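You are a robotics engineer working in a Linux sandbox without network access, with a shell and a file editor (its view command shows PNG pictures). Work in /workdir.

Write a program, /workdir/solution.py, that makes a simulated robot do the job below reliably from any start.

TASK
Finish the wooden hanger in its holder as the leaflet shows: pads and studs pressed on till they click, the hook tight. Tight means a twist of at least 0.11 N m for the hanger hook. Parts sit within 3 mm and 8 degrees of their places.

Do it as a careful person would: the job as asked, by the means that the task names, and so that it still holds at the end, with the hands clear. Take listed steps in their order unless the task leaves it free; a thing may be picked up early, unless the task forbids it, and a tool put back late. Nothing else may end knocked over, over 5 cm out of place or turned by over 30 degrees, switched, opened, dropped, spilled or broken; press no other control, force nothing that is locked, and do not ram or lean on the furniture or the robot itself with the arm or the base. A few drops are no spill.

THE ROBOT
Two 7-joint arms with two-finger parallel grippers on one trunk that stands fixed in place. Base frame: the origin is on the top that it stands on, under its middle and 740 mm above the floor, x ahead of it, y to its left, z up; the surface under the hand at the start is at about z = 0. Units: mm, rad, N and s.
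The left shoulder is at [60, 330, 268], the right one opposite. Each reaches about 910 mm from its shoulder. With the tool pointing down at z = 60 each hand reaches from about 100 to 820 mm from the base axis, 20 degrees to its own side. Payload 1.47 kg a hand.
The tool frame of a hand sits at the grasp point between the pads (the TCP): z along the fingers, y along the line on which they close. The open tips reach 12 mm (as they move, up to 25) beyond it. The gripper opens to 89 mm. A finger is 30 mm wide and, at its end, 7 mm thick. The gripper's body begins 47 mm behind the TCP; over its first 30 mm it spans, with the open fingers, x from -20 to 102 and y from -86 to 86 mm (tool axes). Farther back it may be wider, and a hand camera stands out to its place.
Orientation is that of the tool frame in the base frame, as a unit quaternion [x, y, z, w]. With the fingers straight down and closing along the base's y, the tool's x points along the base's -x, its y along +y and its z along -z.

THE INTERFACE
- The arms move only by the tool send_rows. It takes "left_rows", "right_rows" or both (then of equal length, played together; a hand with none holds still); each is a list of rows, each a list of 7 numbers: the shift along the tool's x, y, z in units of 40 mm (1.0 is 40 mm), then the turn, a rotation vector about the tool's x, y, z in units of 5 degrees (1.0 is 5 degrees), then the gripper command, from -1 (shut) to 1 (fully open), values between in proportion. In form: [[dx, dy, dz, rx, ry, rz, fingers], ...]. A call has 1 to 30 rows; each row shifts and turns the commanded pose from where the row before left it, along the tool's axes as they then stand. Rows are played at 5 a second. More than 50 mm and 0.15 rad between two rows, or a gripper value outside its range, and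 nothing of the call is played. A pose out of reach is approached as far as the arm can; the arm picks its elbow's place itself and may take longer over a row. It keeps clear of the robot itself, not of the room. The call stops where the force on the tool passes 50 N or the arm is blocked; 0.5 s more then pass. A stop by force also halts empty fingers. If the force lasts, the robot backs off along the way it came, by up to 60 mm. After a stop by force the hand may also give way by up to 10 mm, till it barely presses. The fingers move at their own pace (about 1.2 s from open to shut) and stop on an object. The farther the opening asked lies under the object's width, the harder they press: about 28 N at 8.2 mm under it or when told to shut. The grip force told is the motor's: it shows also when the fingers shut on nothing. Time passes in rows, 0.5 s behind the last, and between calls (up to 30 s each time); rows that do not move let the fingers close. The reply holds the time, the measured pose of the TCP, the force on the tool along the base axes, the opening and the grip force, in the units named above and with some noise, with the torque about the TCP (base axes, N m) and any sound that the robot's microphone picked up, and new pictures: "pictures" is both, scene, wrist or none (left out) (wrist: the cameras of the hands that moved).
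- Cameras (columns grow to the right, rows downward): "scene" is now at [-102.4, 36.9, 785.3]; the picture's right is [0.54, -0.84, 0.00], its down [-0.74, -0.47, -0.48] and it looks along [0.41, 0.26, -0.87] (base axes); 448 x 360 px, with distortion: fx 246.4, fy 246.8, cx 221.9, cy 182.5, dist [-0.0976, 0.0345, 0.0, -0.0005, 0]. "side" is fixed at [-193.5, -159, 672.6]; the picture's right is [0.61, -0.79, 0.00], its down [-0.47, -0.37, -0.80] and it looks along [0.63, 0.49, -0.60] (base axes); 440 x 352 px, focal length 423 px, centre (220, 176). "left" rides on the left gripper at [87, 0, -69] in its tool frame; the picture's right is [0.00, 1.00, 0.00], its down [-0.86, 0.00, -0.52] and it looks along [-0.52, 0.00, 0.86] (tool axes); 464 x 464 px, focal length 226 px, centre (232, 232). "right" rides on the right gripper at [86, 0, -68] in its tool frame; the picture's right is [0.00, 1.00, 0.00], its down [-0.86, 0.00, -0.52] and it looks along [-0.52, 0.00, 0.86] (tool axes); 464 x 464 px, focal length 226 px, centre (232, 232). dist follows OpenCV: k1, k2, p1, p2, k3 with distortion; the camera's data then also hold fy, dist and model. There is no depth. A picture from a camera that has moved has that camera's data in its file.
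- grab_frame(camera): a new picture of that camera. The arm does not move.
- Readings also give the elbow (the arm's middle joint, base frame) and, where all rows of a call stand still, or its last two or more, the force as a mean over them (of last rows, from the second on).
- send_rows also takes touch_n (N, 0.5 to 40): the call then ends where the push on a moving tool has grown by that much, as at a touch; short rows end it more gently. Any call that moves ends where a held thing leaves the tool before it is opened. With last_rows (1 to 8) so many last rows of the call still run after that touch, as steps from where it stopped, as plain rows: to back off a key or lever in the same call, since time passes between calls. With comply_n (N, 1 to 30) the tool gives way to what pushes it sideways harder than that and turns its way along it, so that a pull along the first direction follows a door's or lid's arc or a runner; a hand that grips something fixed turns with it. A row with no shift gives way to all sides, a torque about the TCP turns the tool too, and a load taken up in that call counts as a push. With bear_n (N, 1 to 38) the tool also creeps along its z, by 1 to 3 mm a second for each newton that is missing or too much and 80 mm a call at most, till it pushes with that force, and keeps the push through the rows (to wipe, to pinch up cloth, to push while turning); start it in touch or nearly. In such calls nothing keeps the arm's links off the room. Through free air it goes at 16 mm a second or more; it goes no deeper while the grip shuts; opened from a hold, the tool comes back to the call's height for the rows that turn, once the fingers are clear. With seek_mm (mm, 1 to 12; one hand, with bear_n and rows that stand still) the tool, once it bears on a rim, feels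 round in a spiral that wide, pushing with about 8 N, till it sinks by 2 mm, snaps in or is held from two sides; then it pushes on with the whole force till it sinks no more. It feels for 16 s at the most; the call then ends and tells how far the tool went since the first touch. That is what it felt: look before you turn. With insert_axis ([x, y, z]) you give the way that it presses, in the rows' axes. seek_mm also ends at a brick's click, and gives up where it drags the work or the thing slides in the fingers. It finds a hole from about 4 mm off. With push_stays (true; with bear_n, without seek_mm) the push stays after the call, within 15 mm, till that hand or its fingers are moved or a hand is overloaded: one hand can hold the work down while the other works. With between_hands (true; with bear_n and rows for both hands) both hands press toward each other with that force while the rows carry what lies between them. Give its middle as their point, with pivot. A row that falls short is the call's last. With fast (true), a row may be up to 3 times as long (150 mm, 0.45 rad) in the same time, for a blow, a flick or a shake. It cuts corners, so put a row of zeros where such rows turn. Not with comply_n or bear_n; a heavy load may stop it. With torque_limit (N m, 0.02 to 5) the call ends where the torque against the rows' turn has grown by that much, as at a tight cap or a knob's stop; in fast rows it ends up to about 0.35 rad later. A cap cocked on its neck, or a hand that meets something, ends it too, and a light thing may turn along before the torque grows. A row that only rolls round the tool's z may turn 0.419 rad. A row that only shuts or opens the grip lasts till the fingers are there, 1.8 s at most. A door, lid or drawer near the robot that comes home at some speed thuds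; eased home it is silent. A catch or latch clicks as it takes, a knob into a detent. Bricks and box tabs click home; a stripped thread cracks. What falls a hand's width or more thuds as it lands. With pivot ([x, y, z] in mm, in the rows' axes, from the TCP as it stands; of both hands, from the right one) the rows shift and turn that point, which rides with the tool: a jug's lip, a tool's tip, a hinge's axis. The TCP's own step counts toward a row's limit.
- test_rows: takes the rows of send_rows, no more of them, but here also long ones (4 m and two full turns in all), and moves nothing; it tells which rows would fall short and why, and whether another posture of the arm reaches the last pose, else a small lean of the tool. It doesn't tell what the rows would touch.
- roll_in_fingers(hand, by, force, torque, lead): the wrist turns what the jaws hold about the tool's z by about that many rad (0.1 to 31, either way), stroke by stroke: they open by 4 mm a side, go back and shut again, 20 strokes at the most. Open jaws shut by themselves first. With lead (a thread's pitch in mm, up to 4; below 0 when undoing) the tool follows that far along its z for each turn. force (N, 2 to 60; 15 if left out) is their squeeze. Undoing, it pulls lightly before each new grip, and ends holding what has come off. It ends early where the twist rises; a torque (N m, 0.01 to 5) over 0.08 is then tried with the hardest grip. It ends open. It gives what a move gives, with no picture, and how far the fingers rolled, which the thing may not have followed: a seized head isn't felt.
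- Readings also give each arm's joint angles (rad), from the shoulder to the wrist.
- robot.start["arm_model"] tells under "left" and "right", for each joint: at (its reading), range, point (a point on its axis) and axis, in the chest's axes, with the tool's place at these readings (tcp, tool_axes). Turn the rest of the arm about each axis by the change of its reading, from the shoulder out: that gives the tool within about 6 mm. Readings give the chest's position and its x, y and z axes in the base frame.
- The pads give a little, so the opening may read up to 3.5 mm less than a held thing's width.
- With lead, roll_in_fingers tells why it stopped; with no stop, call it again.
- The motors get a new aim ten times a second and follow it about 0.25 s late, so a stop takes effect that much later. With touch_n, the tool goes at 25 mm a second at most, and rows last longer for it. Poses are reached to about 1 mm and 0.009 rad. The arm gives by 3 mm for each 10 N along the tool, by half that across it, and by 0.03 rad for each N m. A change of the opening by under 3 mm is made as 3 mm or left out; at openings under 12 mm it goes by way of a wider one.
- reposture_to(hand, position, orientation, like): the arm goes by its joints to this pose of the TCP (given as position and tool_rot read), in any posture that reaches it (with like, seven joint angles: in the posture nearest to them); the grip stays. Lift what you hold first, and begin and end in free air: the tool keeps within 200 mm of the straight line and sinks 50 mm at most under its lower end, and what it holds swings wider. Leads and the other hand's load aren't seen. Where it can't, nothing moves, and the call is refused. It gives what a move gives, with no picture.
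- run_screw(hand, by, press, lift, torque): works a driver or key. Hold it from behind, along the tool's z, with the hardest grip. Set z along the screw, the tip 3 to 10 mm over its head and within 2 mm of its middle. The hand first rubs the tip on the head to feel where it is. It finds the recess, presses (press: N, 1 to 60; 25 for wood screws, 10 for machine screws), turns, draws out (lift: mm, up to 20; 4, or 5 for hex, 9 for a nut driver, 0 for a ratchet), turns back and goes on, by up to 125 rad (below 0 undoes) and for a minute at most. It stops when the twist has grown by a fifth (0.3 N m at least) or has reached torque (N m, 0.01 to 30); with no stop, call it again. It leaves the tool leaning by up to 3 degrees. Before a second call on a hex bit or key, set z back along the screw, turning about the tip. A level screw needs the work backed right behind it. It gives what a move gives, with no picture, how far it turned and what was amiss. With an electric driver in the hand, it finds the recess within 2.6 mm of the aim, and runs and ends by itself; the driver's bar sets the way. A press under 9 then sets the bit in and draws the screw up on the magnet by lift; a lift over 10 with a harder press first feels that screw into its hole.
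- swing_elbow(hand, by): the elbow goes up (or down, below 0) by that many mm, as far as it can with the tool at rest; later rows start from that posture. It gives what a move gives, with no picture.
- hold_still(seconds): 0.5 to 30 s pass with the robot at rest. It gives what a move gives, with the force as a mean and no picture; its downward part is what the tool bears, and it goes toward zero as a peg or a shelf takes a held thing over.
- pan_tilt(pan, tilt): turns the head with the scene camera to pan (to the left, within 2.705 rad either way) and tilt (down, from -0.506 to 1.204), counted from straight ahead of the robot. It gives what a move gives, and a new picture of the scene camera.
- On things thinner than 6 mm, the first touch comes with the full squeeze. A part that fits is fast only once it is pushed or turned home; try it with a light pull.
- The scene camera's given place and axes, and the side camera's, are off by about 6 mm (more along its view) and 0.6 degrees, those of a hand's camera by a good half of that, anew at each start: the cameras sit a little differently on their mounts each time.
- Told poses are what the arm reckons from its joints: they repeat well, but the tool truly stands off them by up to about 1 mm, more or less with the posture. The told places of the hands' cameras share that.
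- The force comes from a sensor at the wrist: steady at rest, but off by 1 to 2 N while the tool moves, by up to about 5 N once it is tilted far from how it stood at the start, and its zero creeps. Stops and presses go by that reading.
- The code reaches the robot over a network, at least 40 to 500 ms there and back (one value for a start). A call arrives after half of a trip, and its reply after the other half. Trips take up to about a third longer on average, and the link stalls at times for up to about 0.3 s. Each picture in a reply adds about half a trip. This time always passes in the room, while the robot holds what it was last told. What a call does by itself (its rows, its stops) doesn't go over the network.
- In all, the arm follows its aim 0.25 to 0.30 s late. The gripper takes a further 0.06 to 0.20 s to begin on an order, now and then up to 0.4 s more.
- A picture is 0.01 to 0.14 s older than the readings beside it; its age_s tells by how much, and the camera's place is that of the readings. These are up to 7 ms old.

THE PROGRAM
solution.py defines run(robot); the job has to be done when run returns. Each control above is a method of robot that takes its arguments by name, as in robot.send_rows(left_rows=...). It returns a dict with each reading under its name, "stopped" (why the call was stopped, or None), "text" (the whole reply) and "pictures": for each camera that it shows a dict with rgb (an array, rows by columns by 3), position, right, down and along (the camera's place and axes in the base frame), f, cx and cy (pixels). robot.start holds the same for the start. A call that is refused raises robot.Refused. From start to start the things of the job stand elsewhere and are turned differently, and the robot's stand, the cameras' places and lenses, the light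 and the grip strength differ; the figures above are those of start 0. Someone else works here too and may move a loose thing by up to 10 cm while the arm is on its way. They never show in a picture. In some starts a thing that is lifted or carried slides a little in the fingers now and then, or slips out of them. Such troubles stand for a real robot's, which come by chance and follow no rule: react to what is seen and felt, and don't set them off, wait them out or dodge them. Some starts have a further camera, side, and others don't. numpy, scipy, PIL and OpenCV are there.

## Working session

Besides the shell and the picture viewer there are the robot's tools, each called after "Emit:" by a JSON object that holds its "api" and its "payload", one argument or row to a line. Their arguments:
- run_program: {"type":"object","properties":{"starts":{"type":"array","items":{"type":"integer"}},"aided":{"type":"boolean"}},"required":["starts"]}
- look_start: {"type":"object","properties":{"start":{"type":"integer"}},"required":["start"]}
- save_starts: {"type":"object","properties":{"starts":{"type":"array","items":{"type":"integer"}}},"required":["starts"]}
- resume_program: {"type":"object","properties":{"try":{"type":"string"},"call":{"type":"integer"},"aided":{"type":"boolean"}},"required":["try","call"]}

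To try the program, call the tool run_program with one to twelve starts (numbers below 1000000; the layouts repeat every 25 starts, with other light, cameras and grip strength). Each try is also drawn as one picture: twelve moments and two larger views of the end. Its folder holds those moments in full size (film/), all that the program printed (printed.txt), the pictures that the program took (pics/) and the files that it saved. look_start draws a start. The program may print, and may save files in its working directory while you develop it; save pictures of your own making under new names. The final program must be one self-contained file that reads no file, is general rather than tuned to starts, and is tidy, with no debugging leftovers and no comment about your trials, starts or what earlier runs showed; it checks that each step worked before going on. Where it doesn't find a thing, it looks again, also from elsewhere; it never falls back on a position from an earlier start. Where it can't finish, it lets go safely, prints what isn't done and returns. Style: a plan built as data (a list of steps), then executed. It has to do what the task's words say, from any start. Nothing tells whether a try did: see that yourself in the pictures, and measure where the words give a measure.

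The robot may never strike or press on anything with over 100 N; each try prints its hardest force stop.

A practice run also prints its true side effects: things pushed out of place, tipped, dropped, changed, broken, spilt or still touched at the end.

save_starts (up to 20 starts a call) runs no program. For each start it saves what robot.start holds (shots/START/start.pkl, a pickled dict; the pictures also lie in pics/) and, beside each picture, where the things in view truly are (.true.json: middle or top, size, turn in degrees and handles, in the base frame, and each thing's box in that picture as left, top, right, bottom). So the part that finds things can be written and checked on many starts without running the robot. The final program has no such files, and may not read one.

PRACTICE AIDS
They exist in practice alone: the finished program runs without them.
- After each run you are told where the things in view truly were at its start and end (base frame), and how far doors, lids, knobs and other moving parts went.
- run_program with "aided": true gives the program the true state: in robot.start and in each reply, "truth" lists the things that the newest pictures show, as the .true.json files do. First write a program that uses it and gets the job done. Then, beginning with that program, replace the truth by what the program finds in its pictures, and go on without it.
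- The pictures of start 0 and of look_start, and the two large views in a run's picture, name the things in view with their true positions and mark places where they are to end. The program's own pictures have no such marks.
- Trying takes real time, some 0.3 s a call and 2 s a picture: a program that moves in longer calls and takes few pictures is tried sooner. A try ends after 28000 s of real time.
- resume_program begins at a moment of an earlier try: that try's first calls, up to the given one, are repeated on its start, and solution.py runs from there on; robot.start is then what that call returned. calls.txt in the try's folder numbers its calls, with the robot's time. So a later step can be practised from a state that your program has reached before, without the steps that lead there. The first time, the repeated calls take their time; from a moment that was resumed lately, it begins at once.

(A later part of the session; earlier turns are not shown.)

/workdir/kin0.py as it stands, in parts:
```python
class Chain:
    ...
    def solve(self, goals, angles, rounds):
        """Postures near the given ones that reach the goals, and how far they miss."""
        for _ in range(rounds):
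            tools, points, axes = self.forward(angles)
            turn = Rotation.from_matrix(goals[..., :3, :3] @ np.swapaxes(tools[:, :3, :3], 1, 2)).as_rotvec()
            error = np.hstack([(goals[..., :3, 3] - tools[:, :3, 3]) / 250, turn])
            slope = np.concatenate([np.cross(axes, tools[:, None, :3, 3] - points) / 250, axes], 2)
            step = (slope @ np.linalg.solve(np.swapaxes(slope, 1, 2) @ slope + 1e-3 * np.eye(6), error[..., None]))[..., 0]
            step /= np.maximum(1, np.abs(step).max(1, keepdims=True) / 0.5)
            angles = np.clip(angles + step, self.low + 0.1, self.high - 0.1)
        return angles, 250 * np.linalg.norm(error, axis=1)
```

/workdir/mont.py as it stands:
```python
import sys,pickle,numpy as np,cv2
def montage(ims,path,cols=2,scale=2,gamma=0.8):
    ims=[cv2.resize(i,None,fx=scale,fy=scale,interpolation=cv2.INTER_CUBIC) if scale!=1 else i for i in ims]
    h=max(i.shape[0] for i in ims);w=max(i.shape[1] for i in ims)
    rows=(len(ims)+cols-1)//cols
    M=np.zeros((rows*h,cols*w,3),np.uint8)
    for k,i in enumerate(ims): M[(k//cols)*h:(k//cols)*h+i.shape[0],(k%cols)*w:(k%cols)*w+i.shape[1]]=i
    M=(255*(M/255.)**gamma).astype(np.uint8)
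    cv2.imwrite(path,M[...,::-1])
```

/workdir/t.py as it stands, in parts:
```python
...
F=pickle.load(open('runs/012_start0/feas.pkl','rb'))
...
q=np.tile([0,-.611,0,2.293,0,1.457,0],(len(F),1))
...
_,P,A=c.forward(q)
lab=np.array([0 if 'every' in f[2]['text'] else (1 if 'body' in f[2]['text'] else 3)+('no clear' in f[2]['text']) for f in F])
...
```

View /workdir/v/a.png

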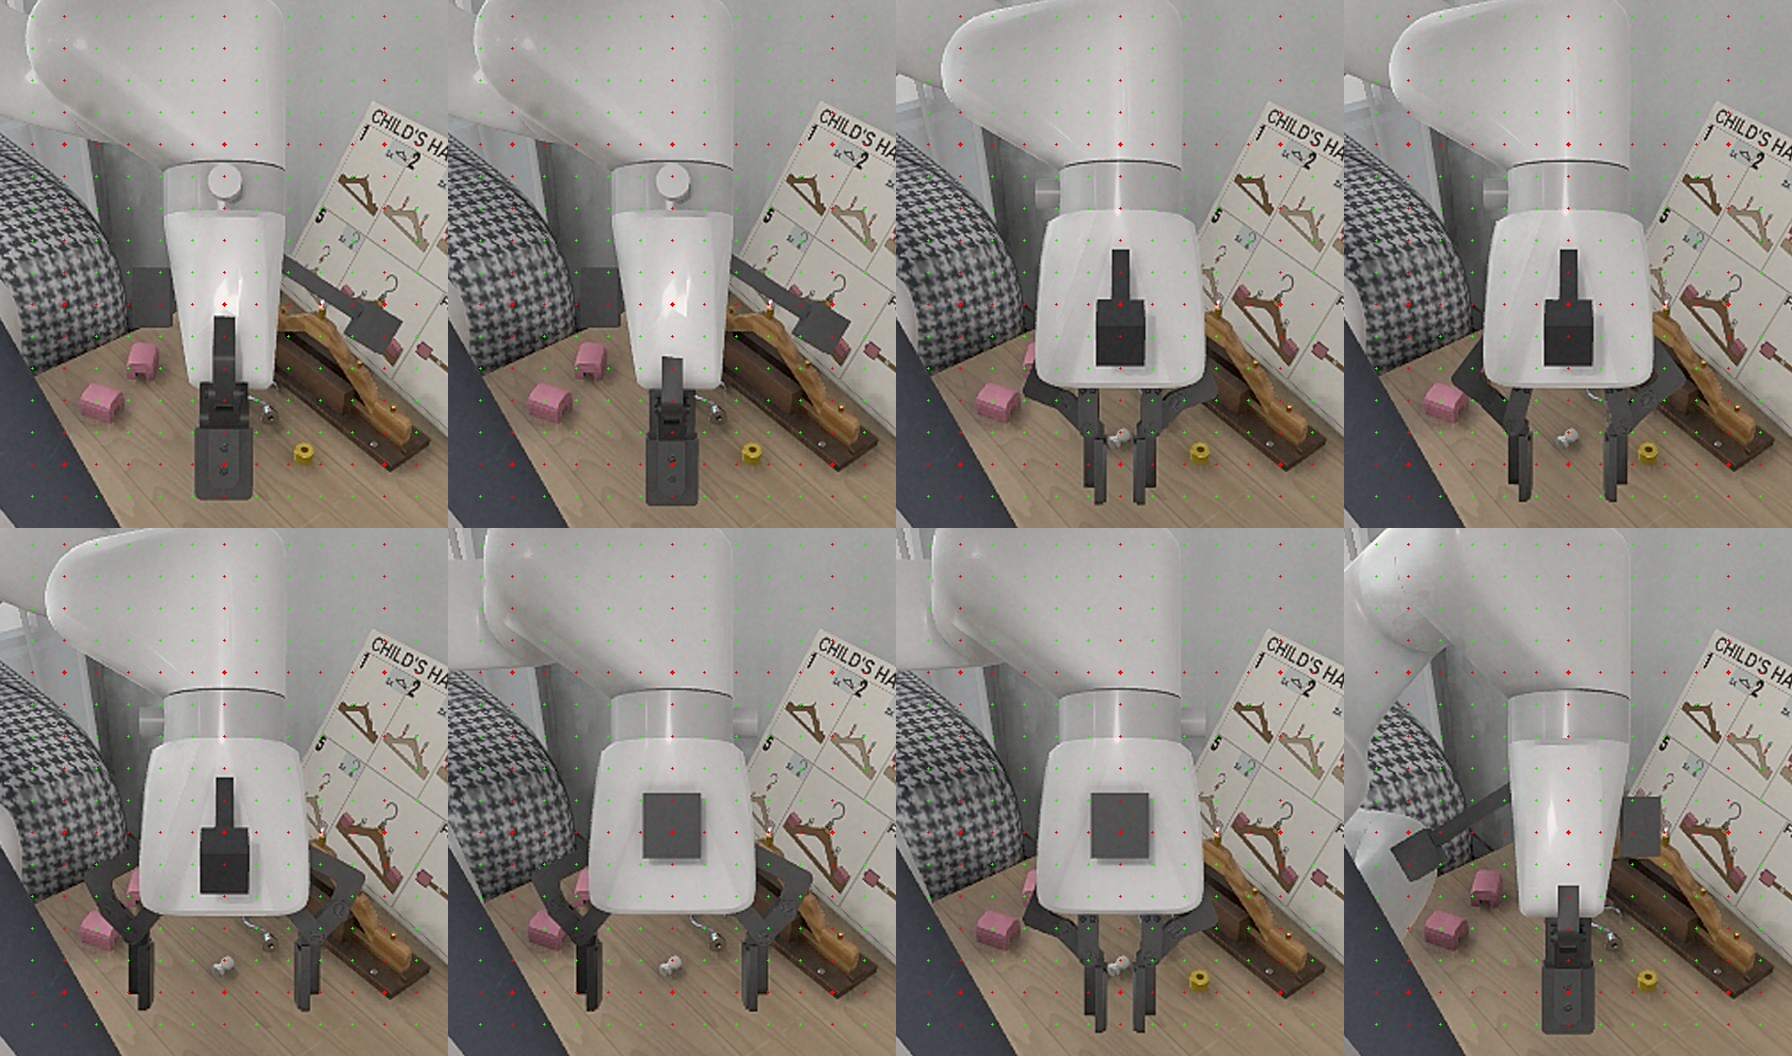

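```bash
cd /workdir && sed -i 's/self.low + 0.1, self.high - 0.1/self.low + 0.04, self.high - 0.04/' kin0.py && sed -i '/^import matplotlib/,$d' t.py && cat >> t.py <<'E'
X=np.c_[f,b,k,cam,w,w7,P[:,5,2]].round()
ok=worst<3
for i in np.where(ok&(lab>0))[0]: print(lab[i],X[i],q[i],re.search(r'short by \S+',F[i][2]['text'])[0])
print('good mins'); 
for j in range(6): print(np.sort(X[ok&(lab==0),j])[:10])
print('missed'); 
for i in np.where(~ok&(lab==0))[0][:14]: print(X[i],q[i],worst[i].round())
E
python3 t.py
```

```text
miss [(0, np.int64(35), np.int64(300)), (1, np.int64(8), np.int64(11)), (2, np.int64(34), np.int64(49)), (3, np.int64(12), np.int64(12)), (4, np.int64(28), np.int64(28))]
1 [109. 133. 152. 111. 291. 306. 278.] [-0.06 -1.84  1.5   2.62  0.72  2.01  2.61] short by 57.0
2 [182. 124. 177.  64. 157. 180. 232.] [ 0.16 -0.05 -0.26  3.07 -1.33  0.97 -1.48] short by 32.0
2 [ 56.  56.  53. 156. 156. 214. 349.] [ 0.09 -0.93 -0.72  3.02 -0.16  1.49 -1.23] short by 14.0
1 [ 94.  80. 104.  63. 147. 208. 364.] [-0.51 -0.83  0.3   3.02  0.47  1.54  1.87] short by 6.0
2 [ 53.  81.  96. 184. 194. 252. 356.] [-0.43 -0.53 -0.14  2.89 -0.01  1.48  0.61] short by 24.0
2 [ 72.  75.  86.  57. 174. 232. 244.] [-1.15 -0.57  1.49  3.02  0.33  0.97  2.73] short by 17.0
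2 [ 55.  84.  71. 154. 218. 267. 244.] [ 0.65  0.04  0.36  2.87 -0.23  1.09 -0.87] short by 36.0
2 [ 59.  45.  49.  52. 177. 220. 302.] [-0.77 -1.09  1.24  3.    0.33  1.54  2.36] short by 45.0
2 [104.  98. 123.  28. 147. 199. 268.] [ 0.27 -0.39 -0.57  3.12 -0.79  1.03 -1.95] short by 36.0
2 [ 66.  55.  56.  97. 161. 214. 259.] [ 0.09 -0.23 -0.42  3.07 -0.53  1.03 -1.12] short by 49.0
2 [ 56.  80.  98.  32. 202. 221. 329.] [ 0.22 -1.71  1.29  2.9   0.71  1.95  2.  ] short by 41.0
2 [ 55.  66.  63. 149. 208. 253. 236.] [-0.63  0.07 -0.6   2.9   0.36  1.1   0.33] short by 41.0
2 [ 62.  94. 103. 192. 256. 294. 303.] [-0.08 -0.13  0.69  2.74 -0.13  1.57  1.11] short by 15.0
1 [206. 176. 189. 144. 167. 241. 243.] [-1.17 -0.59  1.48  3.04  0.24  0.39  2.69] short by 18.0
2 [ 64.  65.  48. 125. 161. 216. 258.] [ 0.25 -0.21 -0.03  3.07 -0.44  0.99 -0.74] short by 34.0
2 [ 57.  63.  53. 114. 153. 212. 272.] [ 0.14 -0.36 -0.43  3.1  -0.47  0.99 -1.21] short by 35.0
2 [ 92.  54.  44.  79. 146. 190. 266.] [ 0.37 -1.2  -1.45  3.12 -0.39  1.47 -2.17] short by 45.0
2 [105. 108. 126.  54. 200. 248. 215.] [-0.59 -1.07  1.81  2.91  0.77  1.16  2.83] short by 58.0
good mins
[73. 73. 75. 75. 75. 77. 77. 78. 78. 79.]
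[66. 68. 75. 77. 81. 83. 84. 84. 85. 88.]
[73. 74. 75. 76. 77. 79. 80. 82. 86. 90.]
[66. 73. 80. 81. 84. 84. 88. 92. 94. 94.]
[104. 110. 114. 117. 117. 117. 118. 120. 121. 123.]
[178. 181. 182. 183. 189. 189. 191. 192. 193. 194.]
missed
[148. 126. 116. 168. 142. 190. 301.] [ 0.6  -0.6  -0.38  3.12 -0.41  0.56 -1.62] 68.0
[160. 200. 203. 192. 359. 396. 208.] [ 0.12  0.46 -0.04  2.36 -0.27  1.39  3.01] 43.0
[181. 156. 148. 237. 146. 217. 276.] [-0.89 -0.39 -0.01  3.12  0.01  0.41  1.27] 11.0
[220. 150. 168. 188. 157. 220. 189.] [-1.73 -0.91  2.    3.02 -0.15  0.33  2.68] 73.0
[ 77.  61.  68. 171.  90. 156. 383.] [-0.13 -1.37 -0.41  3.12 -0.3   1.52 -0.77] 14.0
[140.  97. 110. 112. 145. 172. 284.] [ 0.09 -0.45 -0.14  3.12 -1.07  0.8  -0.92] 56.0
[141. 118. 105. 192. 137. 176. 318.] [-0.08 -0.74  0.4   3.12  0.61  0.67  0.98] 96.0
[179. 144. 136. 197. 145. 213. 236.] [-1.3  -0.58  1.48  3.11 -0.29  0.43  2.28] 28.0
[149. 114. 117. 100. 168. 224. 260.] [ 0.25 -1.28 -1.55  3.04 -0.46  1.18 -2.33] 7.0
[123. 110. 134. 223. 146. 197. 271.] [ 0.24 -0.39 -0.46  3.12  0.5   0.78 -0.73] 25.0
[147. 175. 181. 173. 310. 357. 248.] [ 0.59  0.34 -0.86  2.56  0.46  1.25 -3.01] 10.0
[ 78.  63.  81. 181.  77. 152. 392.] [-0.46 -1.35 -0.03  3.12  0.04  1.49  0.66] 24.0
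[ 94.  95. 118. 206. 145. 199. 279.] [ 0.17 -0.43 -0.31  3.12  0.32  0.85 -0.56] 27.0
[101.  83.  71. 131.  78. 153. 391.] [ 1.02 -1.35 -0.12  3.12 -0.11  1.39 -1.73] 30.0
```

```bash
cd /workdir && cat > t.py <<'E'
import pickle,glob,numpy as np,cv2
from mont import *
P=[pickle.load(open(f,'rb'))['pictures']['left'] for f in sorted(glob.glob('runs/011*/snap*.pkl'))]
print([t for t in pickle.load(open('runs/011_start10/snap09.pkl','rb'))['truth'] if 'hanger' in t['name']])
a=np.radians(-76); u=np.array([np.cos(a),np.sin(a),0]); n=np.array([-u[1],u[0],0]); o=np.array([245,436,0.])
U,N=np.meshgrid(np.arange(-600,300,2.),np.arange(400,-400,-2.))
def samp(p,X):
    v=(X-p['position'])@np.c_[p['right'],p['down'],p['along']]; x=(v[...,0]/v[...,2]*p['f']+231.5).astype('f4'); y=(v[...,1]/v[...,2]*p['f']+231.5).astype('f4')
    ok=(v[...,2]>30)&(x>0)&(x<463)&(y>0)&(y<400)&~((y>270)&(abs(x-232)>75))
    return cv2.remap(p['rgb'],x,y,1).astype('f4'),ok
best=np.full(U.shape,-1.);H=np.zeros(U.shape)
bl=lambda x:cv2.blur(x,(13,13))
for z in np.arange(-200,280,4.):
    X=o+U[...,None]*u+N[...,None]*n+[0,0,z]; S=0;K=0;Q=0
    for p in P:
        c,ok=samp(p,X); g=c.mean(2); g=g-bl(g); g=g/np.sqrt(bl(g*g)+20)*ok; S=S+g;K=K+ok;Q=Q+g*g
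    sc=bl(((S*S-Q)/np.maximum(K*(K-1),8)).astype('f4')); H[sc>best]=z; best=np.maximum(best,sc)
im=cv2.applyColorMap(((H+200)/480*255).astype('u1'),cv2.COLORMAP_JET)[...,::-1]*(best>0.2)[...,None]
X=o+U[...,None]*u+N[...,None]*n
C=np.nanmedian([np.where(ok[...,None],c,np.nan) for c,ok in (samp(p,X) for p in P)],0)
montage([im.astype('u1'),np.nan_to_num(C).astype('u1')],'v/a.png',2,1.6)
for nn in(-60,-150): 
    r=(400-nn)//2; print(nn,[(int(U[r,k]),int(H[r,k])) for k in range(40,200,6) if best[r,k]>.2])
for uu in(-50,50): 
    k=(uu+600)//2; print(uu,[(int(N[r,k]),int(H[r,k])) for r in range(50,190,6) if best[r,k]>.15])
E
python3 t.py 2>/dev/null
```

```text
[{'name': 'hanger hook', 'centre': [100.0, 625.0, 2.0], 'size': [48.0, 22.0, 82.0], 'yaw': 1.0, 'tilt': 90, 'foot_top_z': [-9.0, 13.0]}, {'name': 'hanger leaflet', 'centre': [452.0, 466.0, 133.0], 'size': [420.0, 193.0, 265.0], 'yaw': -75.0, 'tilt': 0, 'foot_top_z': [0.0, 265.0]}, {'name': 'small wooden hanger', 'centre': [245.0, 435.0, 75.0], 'size': [300.0, 12.0, 126.0], 'yaw': -76.0, 'tilt': 0, 'foot_top_z': [12.0, 138.0]}]
-60 [(-232, 0), (-208, 264)]
-150 [(-508, 0), (-496, 0), (-472, 76), (-460, 68), (-448, 36), (-436, 40), (-424, 40), (-412, 200), (-400, 196), (-388, 44), (-376, 188), (-364, 184), (-352, 180), (-340, 20), (-328, 20), (-304, 176), (-268, 104), (-256, 100), (-232, 8)]
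-50 [(300, 88), (216, 180), (204, 164), (192, 164), (156, 76), (144, 72), (132, 52), (120, 52), (108, 24), (96, 20), (84, 100), (48, 28), (36, 28)]
50 [(300, 104), (288, 100), (252, 116), (204, 168), (192, 168), (144, 60), (132, 40), (120, 40), (108, 24), (96, 24), (84, 160), (72, 160), (60, 196), (48, 272), (36, 20), (24, 20)]
```

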